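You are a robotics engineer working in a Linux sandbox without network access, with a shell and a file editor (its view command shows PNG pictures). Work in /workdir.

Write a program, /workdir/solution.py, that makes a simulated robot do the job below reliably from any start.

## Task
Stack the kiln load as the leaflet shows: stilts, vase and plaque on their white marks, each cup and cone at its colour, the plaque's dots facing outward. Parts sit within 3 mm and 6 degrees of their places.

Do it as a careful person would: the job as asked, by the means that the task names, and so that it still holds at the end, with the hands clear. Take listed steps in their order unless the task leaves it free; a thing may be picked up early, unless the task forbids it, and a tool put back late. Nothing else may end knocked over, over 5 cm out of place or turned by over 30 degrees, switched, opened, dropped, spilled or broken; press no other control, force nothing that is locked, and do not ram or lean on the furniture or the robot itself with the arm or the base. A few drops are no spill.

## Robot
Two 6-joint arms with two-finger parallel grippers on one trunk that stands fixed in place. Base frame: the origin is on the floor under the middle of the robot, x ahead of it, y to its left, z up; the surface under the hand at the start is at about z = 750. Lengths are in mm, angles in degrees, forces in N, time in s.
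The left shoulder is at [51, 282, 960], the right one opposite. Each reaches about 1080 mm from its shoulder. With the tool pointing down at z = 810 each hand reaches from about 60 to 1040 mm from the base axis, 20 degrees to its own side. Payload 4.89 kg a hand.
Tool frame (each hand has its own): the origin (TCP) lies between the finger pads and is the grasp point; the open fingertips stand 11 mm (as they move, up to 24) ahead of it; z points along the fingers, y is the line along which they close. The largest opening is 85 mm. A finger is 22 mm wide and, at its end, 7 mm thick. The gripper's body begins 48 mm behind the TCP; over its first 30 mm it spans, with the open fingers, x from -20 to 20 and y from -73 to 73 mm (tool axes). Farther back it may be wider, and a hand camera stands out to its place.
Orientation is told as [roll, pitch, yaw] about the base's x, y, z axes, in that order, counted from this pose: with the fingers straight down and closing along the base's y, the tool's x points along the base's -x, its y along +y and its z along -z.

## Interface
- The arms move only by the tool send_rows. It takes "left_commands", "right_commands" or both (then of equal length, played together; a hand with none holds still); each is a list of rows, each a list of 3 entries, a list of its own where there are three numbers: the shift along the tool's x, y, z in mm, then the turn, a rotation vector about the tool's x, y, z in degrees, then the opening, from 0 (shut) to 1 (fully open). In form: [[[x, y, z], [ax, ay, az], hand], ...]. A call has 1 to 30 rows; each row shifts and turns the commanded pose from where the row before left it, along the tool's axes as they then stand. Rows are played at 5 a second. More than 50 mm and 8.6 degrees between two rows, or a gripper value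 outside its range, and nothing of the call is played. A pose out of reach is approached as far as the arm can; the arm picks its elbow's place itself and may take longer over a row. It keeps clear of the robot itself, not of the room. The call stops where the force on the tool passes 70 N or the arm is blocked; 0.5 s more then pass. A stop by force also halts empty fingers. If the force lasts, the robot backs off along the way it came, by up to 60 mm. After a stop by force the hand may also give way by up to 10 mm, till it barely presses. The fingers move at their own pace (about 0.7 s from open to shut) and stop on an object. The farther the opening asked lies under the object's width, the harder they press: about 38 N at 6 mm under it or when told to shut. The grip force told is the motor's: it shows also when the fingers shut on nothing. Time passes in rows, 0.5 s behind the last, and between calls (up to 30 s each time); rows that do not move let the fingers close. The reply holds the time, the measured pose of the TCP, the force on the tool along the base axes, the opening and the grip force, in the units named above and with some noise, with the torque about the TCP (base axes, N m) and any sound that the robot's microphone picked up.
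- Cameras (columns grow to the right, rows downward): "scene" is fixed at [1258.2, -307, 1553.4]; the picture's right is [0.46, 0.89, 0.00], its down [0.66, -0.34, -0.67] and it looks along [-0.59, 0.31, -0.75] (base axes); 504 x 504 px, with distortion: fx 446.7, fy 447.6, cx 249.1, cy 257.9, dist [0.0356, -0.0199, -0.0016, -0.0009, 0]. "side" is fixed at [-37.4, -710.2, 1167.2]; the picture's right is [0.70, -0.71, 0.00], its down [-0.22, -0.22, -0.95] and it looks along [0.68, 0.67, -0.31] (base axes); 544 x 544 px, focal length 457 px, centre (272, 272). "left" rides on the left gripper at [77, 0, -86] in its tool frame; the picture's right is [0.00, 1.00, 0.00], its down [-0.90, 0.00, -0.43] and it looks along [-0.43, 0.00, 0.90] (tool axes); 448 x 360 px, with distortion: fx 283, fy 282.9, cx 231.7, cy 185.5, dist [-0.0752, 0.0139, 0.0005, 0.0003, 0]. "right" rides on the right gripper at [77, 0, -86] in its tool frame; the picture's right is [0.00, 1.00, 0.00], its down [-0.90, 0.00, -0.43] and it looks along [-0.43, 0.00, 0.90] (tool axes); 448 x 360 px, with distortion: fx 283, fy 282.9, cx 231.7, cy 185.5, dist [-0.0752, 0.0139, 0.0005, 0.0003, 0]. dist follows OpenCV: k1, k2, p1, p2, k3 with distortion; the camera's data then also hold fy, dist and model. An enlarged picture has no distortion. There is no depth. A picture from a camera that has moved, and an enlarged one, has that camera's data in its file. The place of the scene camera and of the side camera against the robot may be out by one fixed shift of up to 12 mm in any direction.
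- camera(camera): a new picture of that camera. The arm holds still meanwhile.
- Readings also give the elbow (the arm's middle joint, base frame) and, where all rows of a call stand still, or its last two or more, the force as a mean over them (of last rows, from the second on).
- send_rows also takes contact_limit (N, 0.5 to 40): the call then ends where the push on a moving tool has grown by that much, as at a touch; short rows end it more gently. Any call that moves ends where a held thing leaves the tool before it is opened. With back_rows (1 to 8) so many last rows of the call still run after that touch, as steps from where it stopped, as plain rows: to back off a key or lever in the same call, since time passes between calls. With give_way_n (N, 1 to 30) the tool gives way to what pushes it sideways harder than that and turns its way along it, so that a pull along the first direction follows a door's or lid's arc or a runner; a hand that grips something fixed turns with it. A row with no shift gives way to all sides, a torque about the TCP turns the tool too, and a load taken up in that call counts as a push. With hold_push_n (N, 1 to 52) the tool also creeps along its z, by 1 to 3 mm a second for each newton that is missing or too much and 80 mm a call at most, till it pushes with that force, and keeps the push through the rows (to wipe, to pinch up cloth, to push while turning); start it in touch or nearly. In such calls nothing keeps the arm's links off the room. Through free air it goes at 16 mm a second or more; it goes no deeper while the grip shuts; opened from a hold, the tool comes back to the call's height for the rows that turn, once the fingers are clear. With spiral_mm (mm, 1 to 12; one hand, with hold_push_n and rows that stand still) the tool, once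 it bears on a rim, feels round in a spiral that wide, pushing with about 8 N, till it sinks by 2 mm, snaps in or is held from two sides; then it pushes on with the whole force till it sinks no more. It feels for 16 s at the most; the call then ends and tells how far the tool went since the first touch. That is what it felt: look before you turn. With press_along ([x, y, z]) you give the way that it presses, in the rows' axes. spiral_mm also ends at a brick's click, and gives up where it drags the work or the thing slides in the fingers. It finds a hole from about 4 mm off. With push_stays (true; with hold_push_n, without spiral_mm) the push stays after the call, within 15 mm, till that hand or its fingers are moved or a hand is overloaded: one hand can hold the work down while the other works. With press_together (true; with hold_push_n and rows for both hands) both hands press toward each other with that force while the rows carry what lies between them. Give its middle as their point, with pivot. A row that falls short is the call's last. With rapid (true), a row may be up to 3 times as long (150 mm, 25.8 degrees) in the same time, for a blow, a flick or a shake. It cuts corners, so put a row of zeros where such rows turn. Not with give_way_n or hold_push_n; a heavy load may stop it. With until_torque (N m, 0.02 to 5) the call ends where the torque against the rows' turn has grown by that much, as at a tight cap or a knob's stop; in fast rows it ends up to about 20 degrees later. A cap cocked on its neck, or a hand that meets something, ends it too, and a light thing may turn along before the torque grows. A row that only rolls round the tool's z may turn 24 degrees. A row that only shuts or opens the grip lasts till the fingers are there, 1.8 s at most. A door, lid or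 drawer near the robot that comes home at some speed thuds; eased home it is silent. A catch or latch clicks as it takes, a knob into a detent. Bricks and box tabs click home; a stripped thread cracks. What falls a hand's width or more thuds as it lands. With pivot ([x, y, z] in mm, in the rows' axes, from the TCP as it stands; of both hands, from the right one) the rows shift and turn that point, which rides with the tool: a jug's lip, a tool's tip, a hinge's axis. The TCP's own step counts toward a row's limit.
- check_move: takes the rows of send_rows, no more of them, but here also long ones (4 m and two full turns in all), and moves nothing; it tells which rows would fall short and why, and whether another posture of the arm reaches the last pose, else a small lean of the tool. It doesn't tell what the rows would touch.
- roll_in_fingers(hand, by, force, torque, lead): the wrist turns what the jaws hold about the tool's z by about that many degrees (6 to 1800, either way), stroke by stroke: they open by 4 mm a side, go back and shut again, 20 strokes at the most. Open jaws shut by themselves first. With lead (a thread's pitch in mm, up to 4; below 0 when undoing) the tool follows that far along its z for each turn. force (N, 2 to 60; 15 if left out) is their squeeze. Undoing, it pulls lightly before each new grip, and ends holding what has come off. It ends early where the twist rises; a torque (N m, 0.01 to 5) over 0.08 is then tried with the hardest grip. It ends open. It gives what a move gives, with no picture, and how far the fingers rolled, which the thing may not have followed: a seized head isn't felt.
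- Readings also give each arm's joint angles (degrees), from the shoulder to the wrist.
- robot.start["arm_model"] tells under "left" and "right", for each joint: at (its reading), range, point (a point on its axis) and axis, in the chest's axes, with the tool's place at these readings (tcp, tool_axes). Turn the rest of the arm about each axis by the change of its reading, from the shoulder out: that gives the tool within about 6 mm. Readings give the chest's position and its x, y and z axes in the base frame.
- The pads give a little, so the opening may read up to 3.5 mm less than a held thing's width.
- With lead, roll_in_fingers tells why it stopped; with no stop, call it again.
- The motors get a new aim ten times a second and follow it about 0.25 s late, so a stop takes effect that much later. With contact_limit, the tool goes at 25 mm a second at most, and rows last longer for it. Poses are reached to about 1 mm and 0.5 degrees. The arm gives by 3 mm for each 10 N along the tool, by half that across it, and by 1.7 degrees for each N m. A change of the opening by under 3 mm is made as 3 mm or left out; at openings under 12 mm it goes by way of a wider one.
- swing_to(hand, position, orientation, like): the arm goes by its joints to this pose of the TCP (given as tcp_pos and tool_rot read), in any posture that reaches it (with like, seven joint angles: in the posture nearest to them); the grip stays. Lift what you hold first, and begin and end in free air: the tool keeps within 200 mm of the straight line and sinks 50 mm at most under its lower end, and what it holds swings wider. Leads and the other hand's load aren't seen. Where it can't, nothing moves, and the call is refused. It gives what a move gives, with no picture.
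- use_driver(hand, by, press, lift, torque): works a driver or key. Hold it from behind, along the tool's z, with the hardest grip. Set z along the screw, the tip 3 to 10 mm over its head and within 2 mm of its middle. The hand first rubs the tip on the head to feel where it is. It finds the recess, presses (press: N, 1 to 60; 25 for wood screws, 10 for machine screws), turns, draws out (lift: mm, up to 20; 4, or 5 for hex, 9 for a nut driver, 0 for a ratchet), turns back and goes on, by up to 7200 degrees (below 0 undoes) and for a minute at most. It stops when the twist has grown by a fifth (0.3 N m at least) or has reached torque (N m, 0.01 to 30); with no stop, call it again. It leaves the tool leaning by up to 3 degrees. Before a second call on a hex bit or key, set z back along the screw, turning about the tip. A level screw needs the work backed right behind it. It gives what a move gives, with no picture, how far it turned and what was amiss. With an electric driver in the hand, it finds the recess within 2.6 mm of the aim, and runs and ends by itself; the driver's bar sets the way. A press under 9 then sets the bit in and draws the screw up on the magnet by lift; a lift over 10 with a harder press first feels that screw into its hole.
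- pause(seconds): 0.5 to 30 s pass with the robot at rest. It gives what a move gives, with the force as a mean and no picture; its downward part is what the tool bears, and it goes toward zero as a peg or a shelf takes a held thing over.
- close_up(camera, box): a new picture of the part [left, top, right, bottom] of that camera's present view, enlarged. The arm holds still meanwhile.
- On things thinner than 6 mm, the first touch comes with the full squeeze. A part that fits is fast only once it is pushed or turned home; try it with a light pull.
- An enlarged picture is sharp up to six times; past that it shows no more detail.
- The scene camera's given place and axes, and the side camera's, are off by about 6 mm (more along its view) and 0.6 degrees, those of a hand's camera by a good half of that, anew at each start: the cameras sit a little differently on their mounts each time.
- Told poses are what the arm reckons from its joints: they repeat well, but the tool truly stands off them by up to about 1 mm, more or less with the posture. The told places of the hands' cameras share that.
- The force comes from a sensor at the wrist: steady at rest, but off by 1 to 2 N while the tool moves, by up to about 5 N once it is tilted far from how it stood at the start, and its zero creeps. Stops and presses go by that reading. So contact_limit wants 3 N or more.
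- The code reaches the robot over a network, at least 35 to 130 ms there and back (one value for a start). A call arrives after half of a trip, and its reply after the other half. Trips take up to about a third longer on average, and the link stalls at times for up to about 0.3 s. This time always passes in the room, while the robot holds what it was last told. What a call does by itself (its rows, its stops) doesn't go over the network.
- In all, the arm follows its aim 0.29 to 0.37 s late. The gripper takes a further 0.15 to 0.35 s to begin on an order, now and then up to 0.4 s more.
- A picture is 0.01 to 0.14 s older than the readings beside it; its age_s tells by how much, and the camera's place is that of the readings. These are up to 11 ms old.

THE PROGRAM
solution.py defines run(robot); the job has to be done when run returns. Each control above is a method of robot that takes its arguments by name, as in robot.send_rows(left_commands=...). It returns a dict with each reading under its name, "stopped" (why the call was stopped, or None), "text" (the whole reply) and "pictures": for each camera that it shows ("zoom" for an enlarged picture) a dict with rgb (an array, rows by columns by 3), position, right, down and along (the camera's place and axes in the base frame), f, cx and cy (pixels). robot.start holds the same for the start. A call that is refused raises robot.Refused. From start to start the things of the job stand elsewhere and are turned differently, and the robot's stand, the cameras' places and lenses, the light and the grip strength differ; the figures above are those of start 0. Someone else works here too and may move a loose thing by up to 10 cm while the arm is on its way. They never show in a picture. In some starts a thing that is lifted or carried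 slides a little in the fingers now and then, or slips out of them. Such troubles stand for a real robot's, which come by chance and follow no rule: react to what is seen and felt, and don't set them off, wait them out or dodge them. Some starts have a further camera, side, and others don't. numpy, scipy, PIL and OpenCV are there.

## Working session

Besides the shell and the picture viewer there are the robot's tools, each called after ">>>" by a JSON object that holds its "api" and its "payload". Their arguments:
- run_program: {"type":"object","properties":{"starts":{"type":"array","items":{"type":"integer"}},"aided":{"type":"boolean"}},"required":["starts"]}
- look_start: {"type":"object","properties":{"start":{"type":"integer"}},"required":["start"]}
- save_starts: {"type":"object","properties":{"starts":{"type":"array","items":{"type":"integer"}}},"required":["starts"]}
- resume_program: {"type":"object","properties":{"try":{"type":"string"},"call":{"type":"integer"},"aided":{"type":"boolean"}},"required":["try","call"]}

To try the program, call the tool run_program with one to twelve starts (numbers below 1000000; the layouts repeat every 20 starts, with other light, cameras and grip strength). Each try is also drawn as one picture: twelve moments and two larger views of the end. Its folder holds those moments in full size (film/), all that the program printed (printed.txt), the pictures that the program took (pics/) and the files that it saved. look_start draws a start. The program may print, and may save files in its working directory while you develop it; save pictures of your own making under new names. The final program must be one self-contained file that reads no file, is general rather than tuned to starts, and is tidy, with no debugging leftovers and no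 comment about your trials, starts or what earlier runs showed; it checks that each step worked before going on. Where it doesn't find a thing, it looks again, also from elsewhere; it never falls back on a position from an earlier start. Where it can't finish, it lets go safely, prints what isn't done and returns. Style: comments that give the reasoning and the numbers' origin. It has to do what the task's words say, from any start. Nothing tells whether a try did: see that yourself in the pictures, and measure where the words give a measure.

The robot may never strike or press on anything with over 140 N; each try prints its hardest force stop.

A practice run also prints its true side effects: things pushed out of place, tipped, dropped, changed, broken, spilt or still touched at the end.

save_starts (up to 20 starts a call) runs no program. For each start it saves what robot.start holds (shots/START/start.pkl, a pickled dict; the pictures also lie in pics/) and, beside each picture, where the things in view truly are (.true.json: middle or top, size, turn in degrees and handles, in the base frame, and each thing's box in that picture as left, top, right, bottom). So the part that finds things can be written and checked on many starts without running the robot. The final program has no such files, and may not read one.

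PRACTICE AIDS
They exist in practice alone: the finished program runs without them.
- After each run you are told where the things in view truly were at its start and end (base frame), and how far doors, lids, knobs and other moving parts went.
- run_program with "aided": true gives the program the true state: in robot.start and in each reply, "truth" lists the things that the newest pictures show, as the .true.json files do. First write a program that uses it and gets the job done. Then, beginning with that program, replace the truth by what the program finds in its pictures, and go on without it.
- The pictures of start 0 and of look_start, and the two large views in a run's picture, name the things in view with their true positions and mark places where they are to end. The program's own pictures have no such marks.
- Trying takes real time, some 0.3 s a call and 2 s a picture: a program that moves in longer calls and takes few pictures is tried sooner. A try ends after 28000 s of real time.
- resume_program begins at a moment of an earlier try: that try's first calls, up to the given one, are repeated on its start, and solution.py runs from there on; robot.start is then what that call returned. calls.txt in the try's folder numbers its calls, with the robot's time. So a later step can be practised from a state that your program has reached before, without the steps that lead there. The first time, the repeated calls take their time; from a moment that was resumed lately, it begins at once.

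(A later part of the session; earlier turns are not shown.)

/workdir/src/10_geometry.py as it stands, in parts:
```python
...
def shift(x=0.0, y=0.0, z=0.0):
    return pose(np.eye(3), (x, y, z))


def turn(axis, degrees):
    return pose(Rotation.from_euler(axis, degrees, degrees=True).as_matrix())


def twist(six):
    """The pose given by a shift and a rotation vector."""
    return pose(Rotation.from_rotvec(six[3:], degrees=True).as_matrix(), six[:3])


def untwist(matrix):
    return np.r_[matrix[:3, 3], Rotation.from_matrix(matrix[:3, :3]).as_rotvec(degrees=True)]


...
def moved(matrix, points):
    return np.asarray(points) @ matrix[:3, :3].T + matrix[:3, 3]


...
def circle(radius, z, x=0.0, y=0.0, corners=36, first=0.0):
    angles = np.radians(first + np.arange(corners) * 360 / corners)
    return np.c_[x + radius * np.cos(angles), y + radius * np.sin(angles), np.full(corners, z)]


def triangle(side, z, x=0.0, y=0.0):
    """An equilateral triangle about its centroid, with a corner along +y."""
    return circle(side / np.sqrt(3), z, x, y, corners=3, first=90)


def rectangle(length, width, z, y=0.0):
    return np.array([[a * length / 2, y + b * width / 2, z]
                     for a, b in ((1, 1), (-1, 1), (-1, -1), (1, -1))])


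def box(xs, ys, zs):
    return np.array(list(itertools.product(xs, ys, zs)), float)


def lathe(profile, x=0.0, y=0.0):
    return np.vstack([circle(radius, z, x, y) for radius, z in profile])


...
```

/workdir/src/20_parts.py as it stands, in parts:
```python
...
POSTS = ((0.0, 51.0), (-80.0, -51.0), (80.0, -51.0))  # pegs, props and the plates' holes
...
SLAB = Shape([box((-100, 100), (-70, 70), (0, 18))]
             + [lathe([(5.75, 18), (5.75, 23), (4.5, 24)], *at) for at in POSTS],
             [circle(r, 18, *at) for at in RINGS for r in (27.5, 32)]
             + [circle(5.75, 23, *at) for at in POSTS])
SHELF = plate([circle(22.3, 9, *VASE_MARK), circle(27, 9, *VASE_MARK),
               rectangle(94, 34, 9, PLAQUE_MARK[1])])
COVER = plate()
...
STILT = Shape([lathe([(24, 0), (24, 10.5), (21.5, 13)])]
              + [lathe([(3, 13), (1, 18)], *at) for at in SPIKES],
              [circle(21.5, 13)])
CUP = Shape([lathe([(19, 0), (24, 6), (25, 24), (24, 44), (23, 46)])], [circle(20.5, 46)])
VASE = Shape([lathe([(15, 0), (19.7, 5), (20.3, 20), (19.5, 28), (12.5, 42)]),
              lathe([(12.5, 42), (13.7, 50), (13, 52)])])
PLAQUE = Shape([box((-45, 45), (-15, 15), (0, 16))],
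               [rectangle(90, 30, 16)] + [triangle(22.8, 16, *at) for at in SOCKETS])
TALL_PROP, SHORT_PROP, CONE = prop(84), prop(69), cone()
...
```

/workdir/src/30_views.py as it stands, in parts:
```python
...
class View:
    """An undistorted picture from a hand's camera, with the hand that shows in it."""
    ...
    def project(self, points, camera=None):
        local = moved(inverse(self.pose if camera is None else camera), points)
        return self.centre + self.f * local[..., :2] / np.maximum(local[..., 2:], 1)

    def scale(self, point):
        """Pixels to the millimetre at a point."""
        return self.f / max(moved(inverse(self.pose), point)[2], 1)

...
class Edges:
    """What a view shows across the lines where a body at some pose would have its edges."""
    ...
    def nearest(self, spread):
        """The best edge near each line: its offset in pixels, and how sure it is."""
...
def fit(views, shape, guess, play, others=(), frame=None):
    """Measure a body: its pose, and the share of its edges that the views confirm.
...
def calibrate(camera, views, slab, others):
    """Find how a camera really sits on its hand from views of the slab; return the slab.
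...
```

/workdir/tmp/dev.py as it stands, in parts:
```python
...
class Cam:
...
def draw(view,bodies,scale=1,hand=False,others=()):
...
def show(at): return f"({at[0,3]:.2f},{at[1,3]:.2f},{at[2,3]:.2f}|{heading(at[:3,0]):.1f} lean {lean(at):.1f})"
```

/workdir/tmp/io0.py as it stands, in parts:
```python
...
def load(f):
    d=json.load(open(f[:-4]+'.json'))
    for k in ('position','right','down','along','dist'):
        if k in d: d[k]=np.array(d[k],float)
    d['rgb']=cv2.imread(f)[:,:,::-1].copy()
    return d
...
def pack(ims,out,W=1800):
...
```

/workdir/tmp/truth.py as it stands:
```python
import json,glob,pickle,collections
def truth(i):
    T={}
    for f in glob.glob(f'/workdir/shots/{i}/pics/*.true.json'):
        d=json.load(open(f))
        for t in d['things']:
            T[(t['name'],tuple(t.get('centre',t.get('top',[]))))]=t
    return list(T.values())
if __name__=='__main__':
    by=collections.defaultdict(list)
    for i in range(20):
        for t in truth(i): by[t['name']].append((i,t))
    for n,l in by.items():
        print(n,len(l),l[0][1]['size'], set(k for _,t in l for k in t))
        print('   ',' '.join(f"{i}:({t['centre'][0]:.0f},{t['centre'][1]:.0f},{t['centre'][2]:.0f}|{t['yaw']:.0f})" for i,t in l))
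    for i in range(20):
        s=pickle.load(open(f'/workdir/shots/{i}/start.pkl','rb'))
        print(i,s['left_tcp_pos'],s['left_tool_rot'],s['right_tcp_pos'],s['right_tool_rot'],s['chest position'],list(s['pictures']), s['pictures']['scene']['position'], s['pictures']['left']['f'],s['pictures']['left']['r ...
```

>>> {"api": "run_program", "payload": {"starts": [0], "aided": true}}

```text
start 0: the program ran to its end; ended at 213 s after 110 calls; force stops 0; side effects: none; picture: runs/008_start0/film.png
truly, at the start (base frame, mm): tall kiln prop middle [533.0, 204.0, 801.0], turned -91.0 degrees; tall kiln prop middle [499.0, -78.0, 801.0], turned -7.0 degrees; tall kiln prop middle [574.0, 331.0, 801.0], turned 33.0 degrees; short kiln prop middle [841.0, 11.0, 793.0], turned 65.0 degrees; short kiln prop middle [518.0, -183.0, 793.0], turned -19.0 degrees; short kiln prop middle [480.0, -22.0, 793.0], turned 107.0 degrees; kiln stilt middle [543.0, 67.0, 759.0], turned 21.0 degrees; unfired pink cup middle [592.0, 403.0, 773.0], turned 108.0 degrees; kiln stilt middle [645.0, 233.0, 759.0], turned 106.0 degrees; unfired blue cup middle [759.0, 401.0, 773.0], turned -38.0 degrees; kiln shelf middle [810.0, 231.0, 776.0], turned -96.0 degrees; kiln cover middle [828.0, -263.0, 776.0], turned -87.0 degrees; unfired green vase middle [486.0, -255.0, 776.0], turned -177.0 degrees; cone plaque middle [652.0, -164.0, 758.0], turned -121.0 degrees; yellow witness cone middle [542.0, -332.0, 777.0], turned -129.0 degrees; pink witness cone middle [685.0, -273.0, 781.0], turned -88.0 degrees
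truly, at the end (base frame, mm): tall kiln prop middle [533.0, 204.0, 801.0], turned -91.0 degrees; tall kiln prop middle [499.0, -78.0, 801.0], turned -7.0 degrees; tall kiln prop middle [574.0, 331.0, 801.0], turned 33.0 degrees; short kiln prop middle [841.0, 11.0, 793.0], turned 65.0 degrees; short kiln prop middle [518.0, -183.0, 793.0], turned -19.0 degrees; short kiln prop middle [480.0, -22.0, 793.0], turned 107.0 degrees; kiln stilt middle [543.0, 67.0, 759.0], turned 21.0 degrees; unfired pink cup middle [592.0, 403.0, 773.0], turned 108.0 degrees; kiln stilt middle [645.0, 233.0, 759.0], turned 106.0 degrees; unfired blue cup middle [759.0, 401.0, 773.0], turned -38.0 degrees; kiln shelf middle [810.0, 231.0, 776.0], turned -96.0 degrees; kiln cover middle [828.0, -263.0, 776.0], turned -87.0 degrees; unfired green vase middle [486.0, -255.0, 776.0], turned -177.0 degrees; cone plaque middle [652.0, -164.0, 758.0], turned -121.0 degrees; yellow witness cone middle [542.0, -332.0, 777.0], turned -129.0 degrees; pink witness cone middle [685.0, -273.0, 781.0], turned -88.0 degrees
0.26  0.  ] [ 0.1 -0.  -0. ] 85.3 [-0.4 -1.   0.4] [  3.2 411.8 -88.1]
   play right 14 None [ 805.7 -263.8  899.5] err [-0.54 -0.42 -0.5 ] [-0.2 -0.   0.1] 85.3 [-0.8 -0.3  0.9] [  1.6 674.8  -1.7]
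   play right 14 None [ 823.7 -315.6  889.7] err [-0.06  0.23 -0.3 ] [-0.1  0.   0. ] 85.3 [-0.2 -1.  -0.1] [ -7.  668.6  92.1]
   play right 25 None [ 828.5 -274.8  899.7] err [-0.11 -0.48 -0.3 ] [ 0.33 -0.1  -0.1 ] 85.3 [ 0.  -1.3  0.2] [ -3.8 691.7 -80.8]
   play right 14 None [ 464.  -255.7  899.6] err [-0.24 -0.32 -0.4 ] [-0.2  0.2  0.2] 85.3 [ 0.5 -1.1 -0.8] [  4.1 364.3  -4.3]
   play right 14 None [ 481.5 -307.8  890.1] err [-0.26  0.03  0.1 ] [ 0.07 -0.1  -0.1 ] 85.3 [-0.3 -0.8  0.2] [-11.9 340.4  97.2]
   play right 25 None [ 487.  -266.1  900. ] err [0.39 0.22 0.  ] [ 0.2  0.1 -0. ] 85.3 [-0.3 -1.9  0.1] [ -5.7 368.7 -78.8]
   play right 14 None [ 621.7 -163.7  899.4] err [ 0.02  0.65 -0.6 ] [ 0.1  0.1 -0. ] 85.3 [-0.6 -0.8  0. ] [ 12.  535.1 -12. ]
   play right 14 None [ 646.8 -232.2  890.4] err [ 0.42 -0.1   0.4 ] [-0.12 -0.1   0.29] 85.3 [ 0.1 -1.5  0.3] [ -0.9 506.6  85.5]
   play right 25 None [ 652.6 -172.3  900.4] err [ 0.25 -0.28  0.4 ] [ 0.2  0.2 -0. ] 85.3 [ 0.1 -1.1 -0.3] [  4.8 541.2 -89.7]
   play right 14 None [ 521.3 -332.5  900. ] err [ 0.59 -0.12  0.  ] [-0.1 -0.1 -0. ] 85.3 [ 0.4  0.  -0.4] [ -5.9 394.1   5.9]
   play right 14 None [ 537.9 -384.1  890. ] err [ 0.06 -0.12  0.  ] [ 0.07  0.2  -0.1 ] 85.3 [-0.2 -1.   0.2] [-19.6 392.8 105.1]
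   play right 25 None [ 543.2 -343.4  900.3] err [0.58 0.1  0.3 ] [0.07 0.1  0.1 ] 85.3 [-0.1 -1.3  0.7] [-14.3 413.7 -70.2]
   play right 14 None [ 666.1 -273.1  899.6] err [ 0.49  0.29 -0.4 ] [0.1 0.1 0.2] 85.3 [-0.1 -1.2  0.7] [  1.3 541.1  -1.5]
   play right 14 None [ 681.5 -321.3  889.5] err [ 0.36  0.28 -0.5 ] [-0.27  0.1   0.1 ] 85.3 [ 0.2 -0.8  0.6] [ -9.1 530.3  94.2]
   play right 25 None [ 686.4 -285.   900.1] err [0.72 0.24 0.1 ] [ 0.13 -0.2  -0.1 ] 85.3 [ 0.1 -1.3  0.3] [ -5.5 552.4 -79. ]
   play right 16 None [ 781.  -189.9 1099.8] err [ 1.   0.1 -0.2] [0.27 0.1  0.25] 85.3 [ 1.2  0.3 -0.6] [  9.3 600.1  -7.9]
   play right 1 None [ 781.  -189.9 1099.7] err [ 1.   0.1 -0.3] [-0.01  0.1  -0.16] 60.3 [ 1.   1.1 -0.1] [  9.2 599.7  -7.4]
   play right 1 None [ 781.  -189.9 1099.7] err [ 1.   0.1 -0.3] [-0.01  0.1  -0.16] 40.3 [ 1.1  0.9 -0.3] [  9.2 599.7  -7.4]
   play right 1 None [ 781.  -189.9 1099.7] err [ 1.   0.1 -0.3] [-0.01  0.1  -0.16] 20.0 [0.9 1.  0. ] [  9.2 599.7  -7.4]
```

```bash
cd /workdir && head -50 runs/008_start0/printed.txt | cut -c1-170; grep -n "^cal" runs/008_start0/printed.txt; ls runs/008_start0
cat >> tmp/dev.py <<'E'
def loadlog(d):
    cams={'left':Cam(),'right':Cam()}; V=[]
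    for e in pickle.load(open(f'/workdir/runs/{d}/log.pkl','rb')):
        t=e['told']; p=dict(rgb=e['rgb'],f=e['f'],cx=e['c'][0],cy=e['c'][1],right=t[:3,0],down=t[:3,1],along=t[:3,2],position=t[:3,3])
        v=View(p,cams[e['side']],e['tool'],e['opening']); v.tag=e['tag']; v.side=e['side']; v.e=e; V.append(v)
        if 'mount' in e: cams[e['side']].mount=e['mount']
    return V,cams
E
```

```text
   play right 8 None [ 399.4 -400.1 1080. ] err [-0.6 -0.1  0. ] [-0.1  0.   0. ] 85.3 [ 0.  -1.   0.7] [-19.9 419.8  19.9]
   play left 8 None [ 619.3   50.  1110. ] err [-0.7  0.   0. ] [ 0.  -0.1  0. ] 85.3 [ 0.3  0.6 -0.2] [-20.7 718.9  20.4]
[[ -0.03   1.     0.   698.  ]
 [ -1.    -0.03   0.     0.  ]
 [  0.     0.     1.   750.  ]
 [  0.     0.     0.     1.  ]] 0.8044795989990234
   play right 2 None [ 399.5 -400.1 1080. ] err [-0.5 -0.1  0. ] [0. 0. 0.] 85.3 [ 0.1 -1.6  0.6] [-19.8 419.9  19.8]
1020 0 10 True (np.float64(-22.99109833722453), np.float64(729.0147321525411), np.float64(22.67739309123787), array([ 665.41,  163.09, 1274.35]))
   play left 6 None [ 661.9    1.1 1020.2] err [-0.02 -0.08  0.2 ] [-0.  -0.1  0. ] 85.3 [-0.7  0.8  0.2] [-23.  728.7  22.7]
910 80 5 True (np.float64(-23.062099398349964), np.float64(677.0915554195651), np.float64(103.11027415659322), array([ 658.09,  165.32, 1149.1 ]))
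   play left 13 None [694.  -18.  910.1] err [ 0.07 -0.09  0.1 ] [ 0.21  0.2  -0.1 ] 85.3 [-0.2  0.7  0.3] [-23.  676.  103.2]
960 40 -15 True (np.float64(-36.70044988170686), np.float64(659.936271460388), np.float64(76.24881653156181), array([ 556.55,   49.8 , 1187.6 ]))
   play left 9 None [604.1 -76.9 960.4] err [-0.38  0.13  0.4 ] [-0.  0.  0.] 85.3 [-0.3 -0.8 -0.6] [-36.7 659.7  76.3]
910 0 0 True (np.float64(-24.17409682677068), np.float64(653.7032369540394), np.float64(24.174096826770683), array([ 629.97,  164.11, 1152.  ]))
   play left 9 None [665.8   1.4 910.4] err [-0.53  0.49  0.4 ] [ 0.3 -0.2  0.1] 85.3 [-0.7 -0.3  0.1] [-24.1 651.6  24. ]
940 -40 20 True (np.float64(-25.10991407992416), np.float64(794.8197460141186), np.float64(-14.028627433088126), array([ 745.84,   98.54, 1200.59]))
   play left 9 None [710.5  -8.9 940. ] err [-0.49  0.73  0.  ] [ 0.07 -0.2   0.09] 85.3 [-1.   0.3  0.2] [-25.  793.2 -14.2]
910 -80 5 True (np.float64(-23.387338743586017), np.float64(683.4474374712714), np.float64(-56.51221537024297), array([ 660.88,  160.09, 1155.89]))
   play left 9 None [695.3  18.5 910.9] err [-0.4   0.28  0.9 ] [-0.11 -0.    0.1 ] 85.3 [-0.7 -0.7  0.2] [-23.4 682.9 -56.6]
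cal left [-1.42  1.7  -1.57 -0.04 -0.02  0.34] [700.96  -1.1  751.17  -0.    -0.   -90.47] 0.37610552129785974 0.6390624046325684
   play left 13 None [521.4 205.5 900.8] err [-0.43  0.71  0.8 ] [-0.1 -0.1 -0. ] 85.3 [ 0.   0.1 -0.2] [ -9.7 431.3   9.7]
   play left 14 None [529.2 171.3 890.8] err [-0.13  0.33  0.8 ] [-0.05 -0.2   0.19] 85.3 [-1.3 -0.2  0.1] [-20.  475.1 105.4]
   play left 25 None [535.1 189.8 900.7] err [0.02 0.42 0.7 ] [-0.05  0.2  -0.19] 85.3 [-1.3 -0.3 -0.1] [-17.6 484.  -66.4]
   play left 14 None [825.6  12.7 900.8] err [-0.41  0.89  0.8 ] [-0.2 -0.1  0.1] 85.3 [-0.8  0.2  0.1] [-19.2 778.6  19.1]
   play left 10 None [511.   68.9 900.9] err [-0.81  0.99  0.9 ] [-0.2 -0.2  0.1] 85.3 [ 0.   0.1 -0.3] [-24.5 490.8  24.4]
   play left 14 None [535.7  -0.5 891.1] err [-0.37  1.24  1.1 ] [-0.07 -0.    0.1 ] 85.3 [-1.3  0.1 -0.2] [-34.3 589.3 120. ]
   play left 25 None [544.7  61.  900.6] err [0.2  0.86 0.6 ] [ 0.23 -0.   -0.1 ] 85.3 [-1.2 -0.9  0.3] [-28.7 566.8 -55.3]
   play left 14 None [567.6 405.1 901.2] err [0.12 1.23 1.2 ] [ 0.  -0.1  0.3] 85.3 [-0.6 -0.5  0. ] [ 13.6 430.3 -13.9]
   play left 14 None [585.9 346.8 891.1] err [-0.25  0.64  1.1 ] [ 0.2 -0.1  0. ] 85.3 [-1.2 -0.1  0.9] [ -0.2 450.4  85. ]
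   play left 25 None [592.9 394.7 901.2] err [-0.79  1.15  1.2 ] [0.1 0.  0. ] 85.3 [-1.  -0.8 -0.3] [  5.  463.6 -89.9]
   play left 14 None [734.3 403.  901. ] err [-0.18  1.13  1.  ] [-0.   0.2  0. ] 85.3 [-0.7  0.4  0.2] [ 10.  591.2 -10. ]
   play left 14 None [752.6 345.2 891. ] err [-0.55  1.04  1.  ] [ 0.  -0.1  0. ] 85.3 [-1.  -0.1  0.2] [ -0.3 610.   85.1]
   play left 25 None [760.  392.4 901.7] err [-0.69  0.85  1.7 ] [ 0.03  0.2  -0.1 ] 85.3 [-0.9 -0.6  0.4] [  3.5 624.2 -88.4]
   play left 14 None [785.8 232.7 900.8] err [-1.11  0.84  0.8 ] [-0.1  0.1  0. ] 85.3 [-0.7  0.6 -0.2] [ -4.2 663.8   4.2]
   play left 14 None [803.6 177.8 891.3] err [-0.79  1.09  1.3 ] [0.33 0.   0.1 ] 85.3 [-1.1  0.1  0.7] [-12.8 706.3  97.9]
   play left 25 None [811.3 221.7 900.8] err [-0.43  0.7   0.8 ] [ 0.3 -0.1  0. ] 85.3 [-1.  -0.4 -0.1] [ -9.3 714.  -75.1]
   play left 14 None [ 399.3  400.9 1080.6] err [-0.7  0.9  0.6] [0.1 0.  0.1] 85.3 [-0.1  0.1 -0.6] [ 20.1 420.3 -20.2]
1020 0 10 True (np.float64(23.02225946004838), np.float64(730.5855444348252), np.float64(-22.70822281190749), array([ 666.88, -162.08, 1274.34]))
   play right 14 None [ 662.8    0.3 1019.6] err [-0.49  0.44 -0.4 ] [-0.  0.  0.] 85.3 [ 0.2 -2.2 -0.5] [ 23.1 730.3 -22.8]
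910 80 5 True (np.float64(23.492637954334835), np.float64(683.9297455095035), np.float64(56.406759053897346), array([ 660.86, -158.79, 1155.9 ]))
   play right 13 None [695.8 -16.5 909.8] err [ 0.42  0.35 -0.2 ] [-0.3  0.2  0. ] 85.3 [-0.5 -0.9  0.2] [ 23.5 686.   56.4]
960 40 -15 True (np.float64(17.986763909261075), np.float64(515.3902382776931), np.float64(21.33158765016293), array([ 507.71, -274.61, 1169.65]))
   play right 9 None [606.6 -76.2 959.9] err [-0.02  0.73 -0.1 ] [-0.   0.1 -0. ] 85.3 [-0.1  0.3 -0.1] [ 18.1 516.1  21.3]
910 0 0 True (np.float64(24.171104548434485), np.float64(655.0930845906503), np.float64(-24.171104548434485), array([ 631.31, -163.54, 1152.  ]))
   play right 9 None [667.6  -0.6 909.6] err [-0.08 -0.25 -0.4 ] [-0.1  0.1 -0.2] 85.3 [-0.5 -1.   0. ] [ 24.1 654.9 -23.9]
940 -40 20 True (np.float64(16.775962676589398), np.float64(725.1658513238639), np.float64(-55.122877232217256), array([ 719.32, -221.21, 1186.96]))
   play right 9 None [710.5 -11.2 939.5] err [-0.64  0.21 -0.5 ] [-0.17 -0.2  -0.09] 85.3 [-0.7 -2.3  0.2] [ 16.8 723.5 -55.2]
910 -80 5 True (np.float64(22.95606311129605), np.float64(677.0953656406059), np.float64(-103.00387409675456), array([ 658.56, -166.43, 1149.12]))
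   play right 9 None [694.2  17.  909.6] err [-0.5   0.27 -0.4 ] [-0.08  0.2  -0.2 ] 85.3 [ 0.  -0.5 -0.2] [  22.9  676.  -102.8]
cal right [ 1.71 -0.4   5.87 -0.12 -0.19 -0.21] [698.8    0.2  750.99  -0.    -0.   -90.47] 0.24821945036879436 0.7319815158843994
20:cal left [-1.42  1.7  -1.57 -0.04 -0.02  0.34] [700.96  -1.1  751.17  -0.    -0.   -90.47] 0.37610552129785974 0.6390624046325684
50:cal right [ 1.71 -0.4   5.87 -0.12 -0.19 -0.21] [698.8    0.2  750.99  -0.    -0.   -90.47] 0.24821945036879436 0.7319815158843994
calls.txt
film
film.png
log.pkl
pics
printed.txt
solution.py
```

```bash
cd /workdir/tmp && cat > t4.py <<'E'
from dev import *
V,cams=loadlog('008_start0')
slab=shift(700,0,750)@turn('z',-90)
ims=[]
for side in cams:
    vs=[v for v in V if v.tag=='cal' and v.side==side]
    s2,sc=calibrate(cams[side],vs,slab,[]); print(side,untwist(cams[side].mount),show(s2),sc,[round(v.f) for v in vs])
    for v in vs[1:4:2]: ims.append(draw(v,[(SLAB,s2)],2))
pack(ims,'a.png')
E
python3 t4.py
```

```text
left [-1.42  1.7  -1.57 -0.04 -0.02  0.33] (700.96,-1.10,751.17|-90.5 lean 0.0) 0.3740628650702741 [649, 348, 500, 401, 354, 336]
right [ 1.71 -0.4   5.87 -0.12 -0.19 -0.21] (698.80,0.20,750.99|-90.5 lean 0.0) 0.24843972569438874 [649, 346, 500, 403, 354, 335]
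```

View /workdir/tmp/a.png

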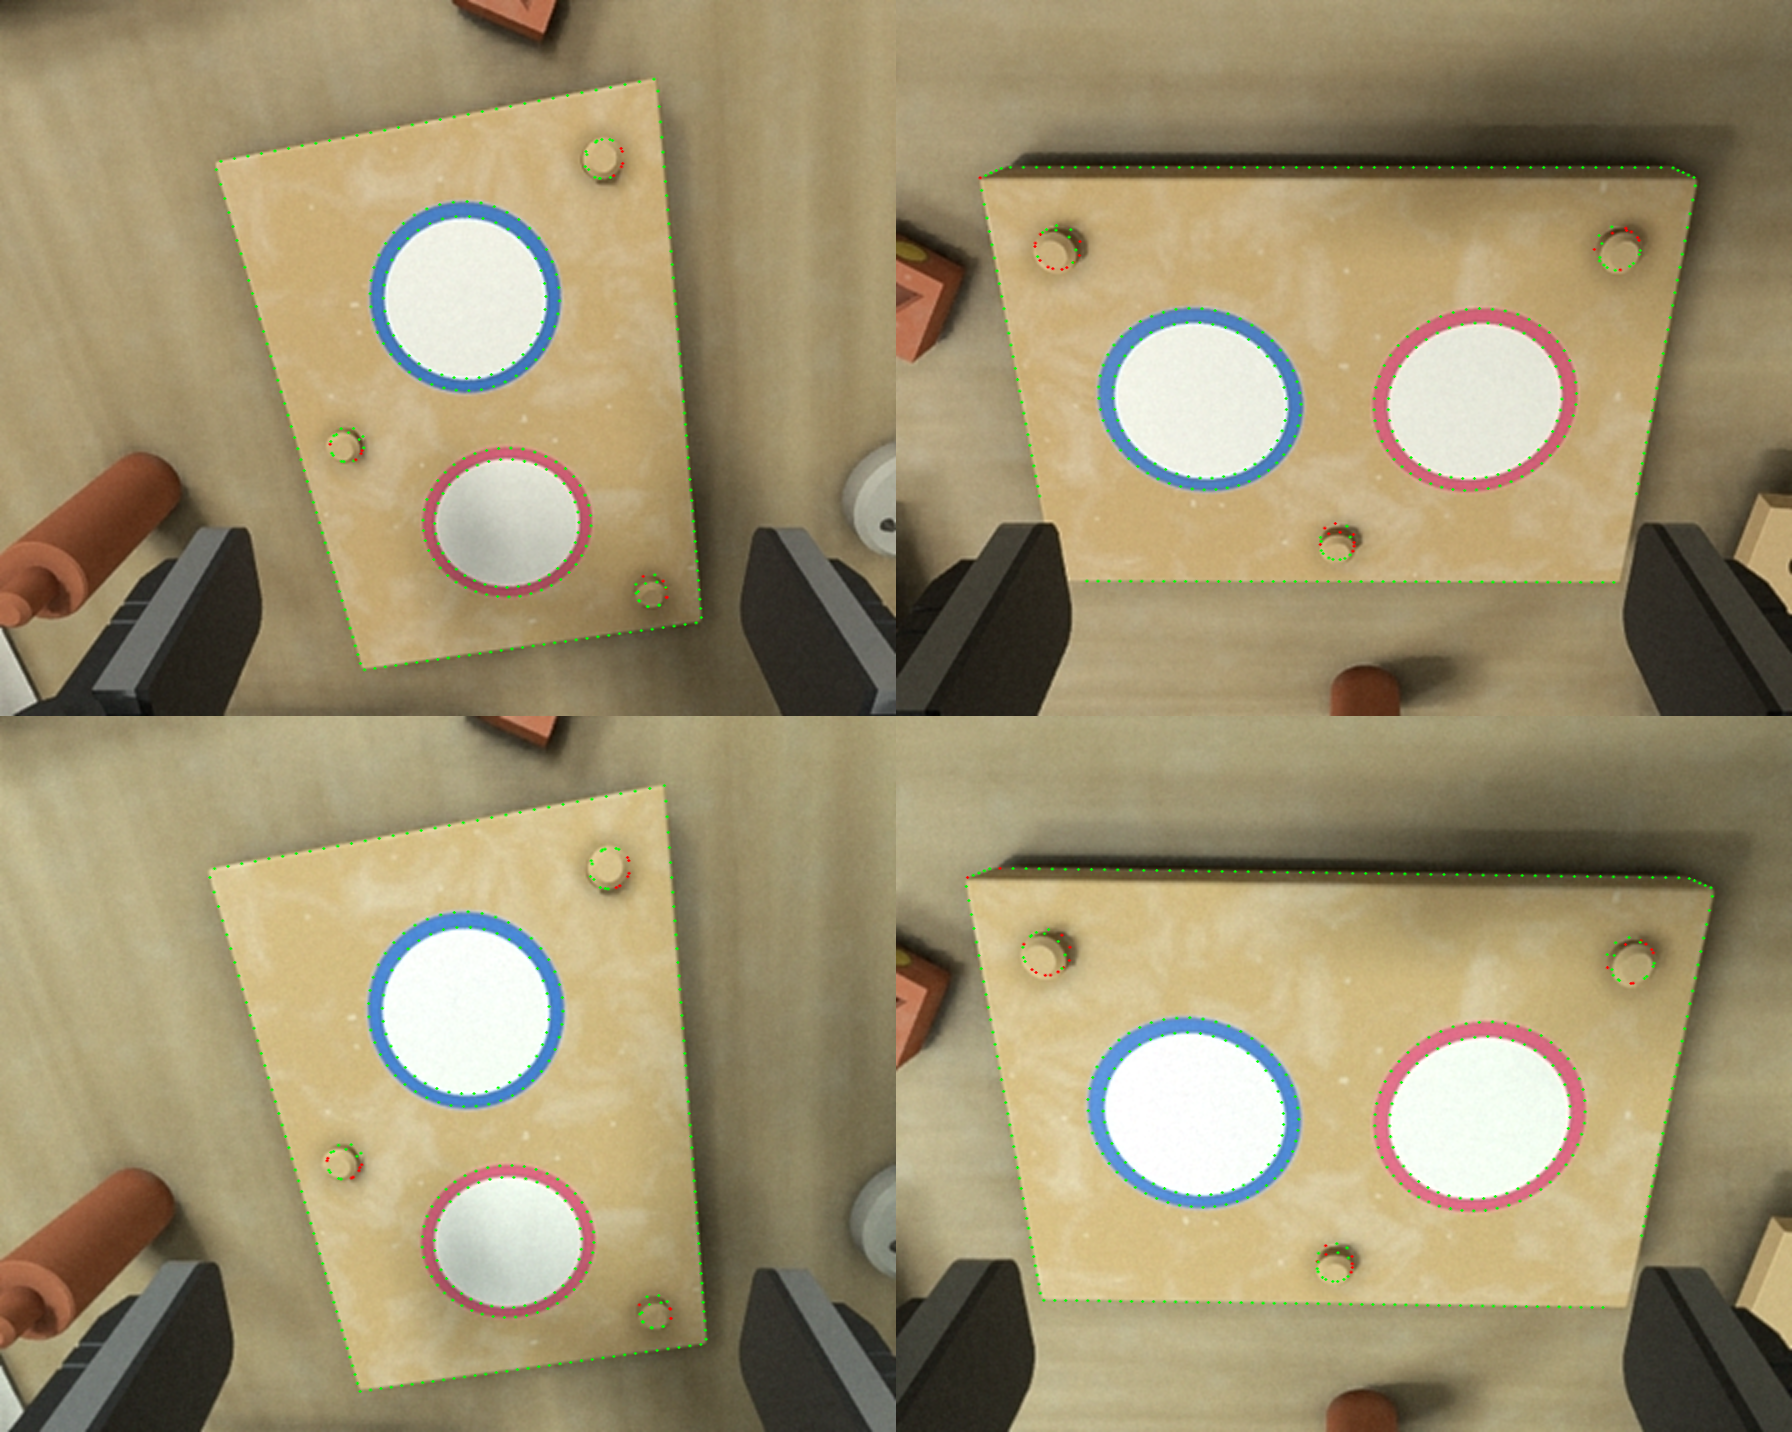

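```bash
cd /workdir/tmp && cat > bundle.py <<'E'
from dev import *
def verts(shape): return np.vstack(shape.pieces+shape.lines)
def tie(view,shape,at,e):
    VV=verts(shape); segs=[]; o=0
    for piece in shape.pieces:
        idx=cv2.convexHull(view.project(moved(at,piece)).astype(np.float32),returnPoints=False)[:,0]+o
        segs+=list(zip(idx,np.roll(idx,-1))); o+=len(piece)
    for l in shape.lines:
        idx=np.arange(len(l))+o; segs+=list(zip(idx,np.roll(idx,-1))); o+=len(l)
    segs=np.array(segs); A=VV[segs[:,0]];D=VV[segs[:,1]]-A
    t=np.clip(((e.points[:,None]-A)*D).sum(2)/(D*D).sum(1),0,1)
    d=np.linalg.norm(A+t[...,None]*D-e.points[:,None],axis=2); k=d.argmin(1)
    return segs[k],t[np.arange(len(k)),k]
def bundle(build,P,groups,free=(0,1,5),spreads=(6,4,2.5,2,1.5),sig=2.0,cams=None,zprior=1.0):
    """groups: list of [views, pose]"""
    names=list(P); p0=np.array([P[n] for n in names],float); p=p0.copy(); nf=len(free)
    for sp in spreads:
        sh=build(dict(zip(names,p))); data=[]
        for gi,(vs,at) in enumerate(groups):
            for v in vs:
                e=Edges(v,sh,at,[],2.5*sp/v.scale(at[:3,3]))
                if len(e.points)>5: data.append((gi,v,e,*tie(v,sh,at,e),*e.nearest(sp)))
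        cl=list(cams.values()) if cams else []
        def un(x):
            ats=[]
            for gi,(vs,at) in enumerate(groups):
                s=np.zeros(6); s[list(free)]=x[len(p)+gi*nf:len(p)+(gi+1)*nf]; ats.append(at@twist(s))
            k=len(p)+len(groups)*nf
            return ats,{id(c):c.mount@twist(x[k+6*i:k+6*i+6]) for i,c in enumerate(cl)}
        def res(x):
            VV=verts(build(dict(zip(names,x[:len(p)])),True)); ats,ms=un(x); out=[(x[:len(p)]-p0)/sig,x[len(p):]*0.3]
            for gi,v,e,seg,t,off,w in data:
                pts=VV[seg[:,0]]*(1-t[:,None])+VV[seg[:,1]]*t[:,None]
                px=v.project(moved(ats[gi],pts),v.told@ms.get(id(v.camera),v.camera.mount))
                out.append((((px-e.pixels)*e.normals).sum(1)-off)*np.sqrt(w))
            return np.concatenate(out)
        r=least_squares(res,np.r_[p,np.zeros(len(groups)*nf+6*len(cl))],loss='cauchy',f_scale=sp/3,max_nfev=12,diff_step=None)
        p=r.x[:len(p)]; ats,ms=un(r.x)
        for g,a in zip(groups,ats): g[1]=a
        for c in cl: c.mount=ms[id(c)]
    print({n:round(float(x),2) for n,x in zip(names,p)},[show(g[1]) for g in groups],'rms',np.sqrt(np.median(r.fun**2)).round(2))
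    return build(dict(zip(names,p)))
class Light:
    def __init__(s,pieces,lines=()): s.pieces,s.lines=list(pieces),list(lines)
def S(light): return Light if light else Shape
E
cat > t5.py <<'E'
from bundle import *
V,cams=loadlog('008_start0')
slab=shift(700,0,750)@turn('z',-90); G=[]
for side in cams:
    vs=[v for v in V if v.tag=='cal' and v.side==side]
    s2,sc=calibrate(cams[side],vs,slab,[]); G.append([vs,s2])
def slabb(p,light=False):
    posts=((0,p['py']),(-p['px'],-p['py2']),(p['px'],-p['py2']))
    return S(light)([box((-p['L'],p['L']),(-p['W'],p['W']),(p['z0'],18))]+[lathe([(p['pr'],18),(p['pr'],p['ph']),(p['pr2'],p['ph2'])],*a) for a in posts],
      [rectangle(2*p['L'],2*p['W'],18)]+[circle(r,18+p['rz'],s*p['rx'],p['ry']) for s in(1,-1) for r in (p['r1'],p['r2'])]+[circle(p['pr2'],p['ph2'],*a) for a in posts])
sh=bundle(slabb,dict(L=100,W=70,z0=1,px=80,py=51,py2=51,pr=5.75,ph=23,pr2=4.2,ph2=25,rx=43.5,ry=0,rz=0,r1=27.5,r2=32),G,free=(0,1,2,5),cams=cams,spreads=(3,2,1.5,1.5))
for c in cams.values(): print(untwist(c.mount))
pickle.dump({k:c.mount for k,c in cams.items()},open('mount8.pkl','wb'))
ims=[]
for vs,at in G[:1]:
    for v in vs[1:]:
        im=draw(v,[(sh,at)],4)
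        for po in POSTS:
            c=np.int32(v.project(moved(at,(*po,20)))*4); ims.append(cv2.getRectSubPix(im,(170,170),(float(c[0]),float(c[1]))))
pack(ims,'a.png',1400)
E
python3 t5.py
```

```text
{'L': 99.77, 'W': 69.7, 'z0': -1.05, 'px': 80.01, 'py': 51.96, 'py2': 49.87, 'pr': 5.58, 'ph': 23.54, 'pr2': 3.95, 'ph2': 25.57, 'rx': 42.91, 'ry': -0.21, 'rz': 1.04, 'r1': 27.24, 'r2': 32.06} ['(701.04,-1.08,750.83|-90.4 lean 0.0)', '(698.90,0.20,750.63|-90.2 lean 0.0)'] rms 0.14
[-1.39  1.88 -0.42 -0.01 -0.02  0.29]
[ 1.75 -0.32  6.98 -0.12 -0.19 -0.44]
```

View /workdir/tmp/a.png

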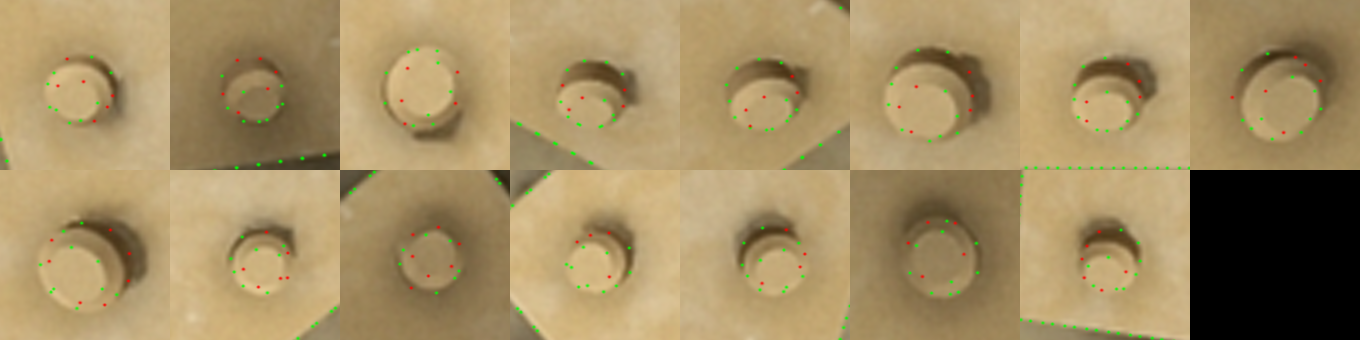

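```bash
cd /workdir/tmp && cat > t6.py <<'E'
from bundle import *
V,cams=loadlog('008_start0')
for k,m in pickle.load(open('mount8.pkl','rb')).items(): cams[k].mount=m
T=truth(0); ims=[]
def grp(name,shape,play=(4,4,0,0,0,0)):
    vs=[v for v in V if v.tag==name]; t=[t for t in T if t['name']==name][0]
    at=shift(t['centre'][0],t['centre'][1],772 if 'shelf' in name or 'cover' in name else 754 if 'pink w' in name else 750)@turn('z',t['yaw'])
    if 'cone' in name and 'plaque' not in name: at=at@shift(y=-2.3)
    at2,q=fit(vs,shape,at,play); print(name,len(vs),show(at),show(at2),round(q,2),[show(fit([v],shape,at,play)[0]) for v in vs]); return [vs,at2]
def out(G,sh):
    for vs,at in G:
        for v in vs[:3]: ims.append(draw(v,[(sh,at)],1.3))
def plateb(marks):
  def f(p,light=False):
    posts=((0,p['py']),(-p['px'],-p['py2']),(p['px'],-p['py2'])); h=p['h']
    L=[rectangle(2*p['L'],2*p['W'],h)]+[circle(p['hr'],h,*a) for a in posts]+[circle(p['fr'],h,s*p['fx'],p['fy']) for s in (1,-1)]
    if marks: L+=[circle(p[k],h+p['mz'],p['vx'],p['vy']) for k in('v1','v2')]+[rectangle(p['ml'],p['mw'],h+p['mz'],p['my'])]
    return S(light)([box((-p['L'],p['L']),(-p['W'],p['W']),(p['z0'],h))],L)
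  return f
P=dict(L=100,W=70,h=9,z0=0,px=80,py=52,py2=50,hr=6.7,fr=15.5,fx=27,fy=4)
which=sys.argv[1]
if which=='a':
    G=[grp('kiln cover',COVER,(4,4,0,0,0,2))]; out(G,bundle(plateb(0),P,G))
    G=[grp('kiln shelf',SHELF,(4,4,0,0,0,2))]; out(G,bundle(plateb(1),dict(P,v1=22.3,v2=27,vx=-68.5,vy=31,mz=0,ml=94,mw=34,my=-46.5),G))
    def plb(p,light=False):
        h=p['h']
        return S(light)([box((-p['L'],p['L']),(-p['W'],p['W']),(0,h))],[rectangle(2*p['L'],2*p['W'],h)]+[triangle(p['s'],h,k*p['dx'],p['y']) for k in(-1,0,1)]+[triangle(p['s2'],h-p['c'],k*p['dx'],p['y']) for k in(-1,0,1)])
    G=[grp('cone plaque',PLAQUE,(4,4,0,0,0,4))]; out(G,bundle(plb,dict(L=45,W=15,h=16,s=22.8,s2=17.8,c=1.5,dx=30,y=-2.3),G))
if which=='b':
    def propb(p,light=False):
        s,t=p['sh'],p['top']
        return S(light)([lathe([(p['r']-p['c0'],0),(p['r'],p['c0']),(p['r'],s-p['c']),(p['r']-p['c'],s)]),lathe([(p['sr'],s),(p['sr'],t-p['sc']),(p['tr'],t)])],[circle(p['tr'],t),circle(p['r']-p['c'],s)])
    for n,sh,s in(('tall kiln prop',TALL_PROP,84),('short kiln prop',SHORT_PROP,69)):
        G=[grp(n,sh)]; out(G,bundle(propb,dict(r=14,c0=.8,c=.8,sh=s,top=s+17,sr=5.75,sc=2,tr=3.75),G,free=(0,1)))
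    def stb(p,light=False):
        sp=circle(p['R'],0,corners=3)[:,:2]
        return S(light)([lathe([(p['r0'],0),(p['r'],1.5),(p['r'],p['h1']),(p['r2'],p['h'])])]+[lathe([(p['s0'],p['h']),(p['s1'],p['top'])],*a) for a in sp],[circle(p['r2'],p['h'])])
    G=[grp('kiln stilt',STILT,(4,4,0,0,0,10))]; out(G,bundle(stb,dict(R=13.5,r0=23.5,r=24,h1=10.5,r2=21.5,h=13,s0=3,s1=1,top=18),G))
if which=='c':
    def cupb(p,light=False):
        return S(light)([lathe([(p[f'r{z}'],z) for z in (0,6,14,24,36,44)]+[(p['rt'],p['h'])])],[circle(p['ri'],p['h'])])
    G=[grp('unfired pink cup',CUP),grp('unfired blue cup',CUP)]; out(G[:1],bundle(cupb,dict(r0=19,r6=23,r14=24.5,r24=25,r36=24.7,r44=24,rt=23,h=46,ri=20.5),G,free=(0,1)))
    def vb(p,light=False):
        return S(light)([lathe([(p[f'r{z}'],z) for z in (0,5,12,20,28,34,42)]),lathe([(p['r42'],42),(p['r50'],50),(p['rt'],p['h'])])],[circle(p['ri'],p['h'])])
    G=[grp('unfired green vase',VASE)]; out(G,bundle(vb,dict(r0=15,r5=19,r12=20,r20=20.3,r28=19.5,r34=17,r42=12.5,r50=13.7,rt=13,h=52,ri=9),G,free=(0,1)))
    def cb(p,light=False):
        foot, waist, tip = triangle(p['s'], 0), triangle(p['s1'], p['w']), triangle(p['t'], p['h'],0,p['ty'])
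        return S(light)([np.vstack([foot,waist,tip])],[tip]+[np.array([a[k], b[k]]) for a, b in ((foot, waist), (waist, tip)) for k in range(3)])
    G=[grp('yellow witness cone',CONE,(4,4,0,0,0,15))]; out(G,bundle(cb,dict(s=16,s1=15.9,w=30,t=5,h=54,ty=0),G))
    grp('pink witness cone',CONE,(4,4,0,0,0,15))
pack(ims,'a.png')
E
python3 t6.py a
```

```text
kiln cover 3 (828.00,-263.00,772.00|-87.0 lean 0.0) (827.36,-262.38,772.00|-87.4 lean 0.0) 0.77 ['(827.60,-262.34,772.00|-87.4 lean 0.0)', '(827.32,-262.30,772.00|-87.4 lean 0.0)', '(827.25,-262.57,772.00|-87.4 lean 0.0)']
{'L': 99.78, 'W': 69.79, 'h': 8.39, 'z0': 0.39, 'px': 79.92, 'py': 52.05, 'py2': 49.78, 'hr': 6.55, 'fr': 15.19, 'fx': 27.0, 'fy': 5.12} ['(827.10,-262.26,772.00|-87.4 lean 0.0)'] rms 0.18
kiln shelf 3 (810.00,231.00,772.00|-96.0 lean 0.0) (811.54,229.70,772.00|-96.2 lean 0.0) 0.83 ['(811.51,229.90,772.00|-96.1 lean 0.0)', '(811.67,229.67,772.00|-96.1 lean 0.0)', '(811.47,229.51,772.00|-96.2 lean 0.0)']
{'L': 99.88, 'W': 69.95, 'h': 8.28, 'z0': 0.47, 'px': 79.97, 'py': 52.05, 'py2': 49.98, 'hr': 6.54, 'fr': 15.2, 'fx': 27.07, 'fy': 5.01, 'v1': 22.24, 'v2': 26.9, 'vx': -68.05, 'vy': 31.85, 'mz': 0.54, 'ml': 93.83, 'mw': 34.0, 'my': -46.2} ['(811.33,229.84,772.00|-96.1 lean 0.0)'] rms 0.11
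cone plaque 3 (652.00,-164.00,750.00|-121.0 lean 0.0) (650.85,-164.16,750.00|-120.8 lean 0.0) 0.76 ['(650.84,-164.13,750.00|-120.8 lean 0.0)', '(650.80,-164.11,750.00|-120.9 lean 0.0)', '(651.05,-164.32,750.00|-120.9 lean 0.0)']
{'L': 44.93, 'W': 15.01, 'h': 16.01, 's': 21.15, 's2': 17.8, 'c': 1.5, 'dx': 29.92, 'y': -0.9} ['(650.82,-164.14,750.00|-120.9 lean 0.0)'] rms 0.22
```

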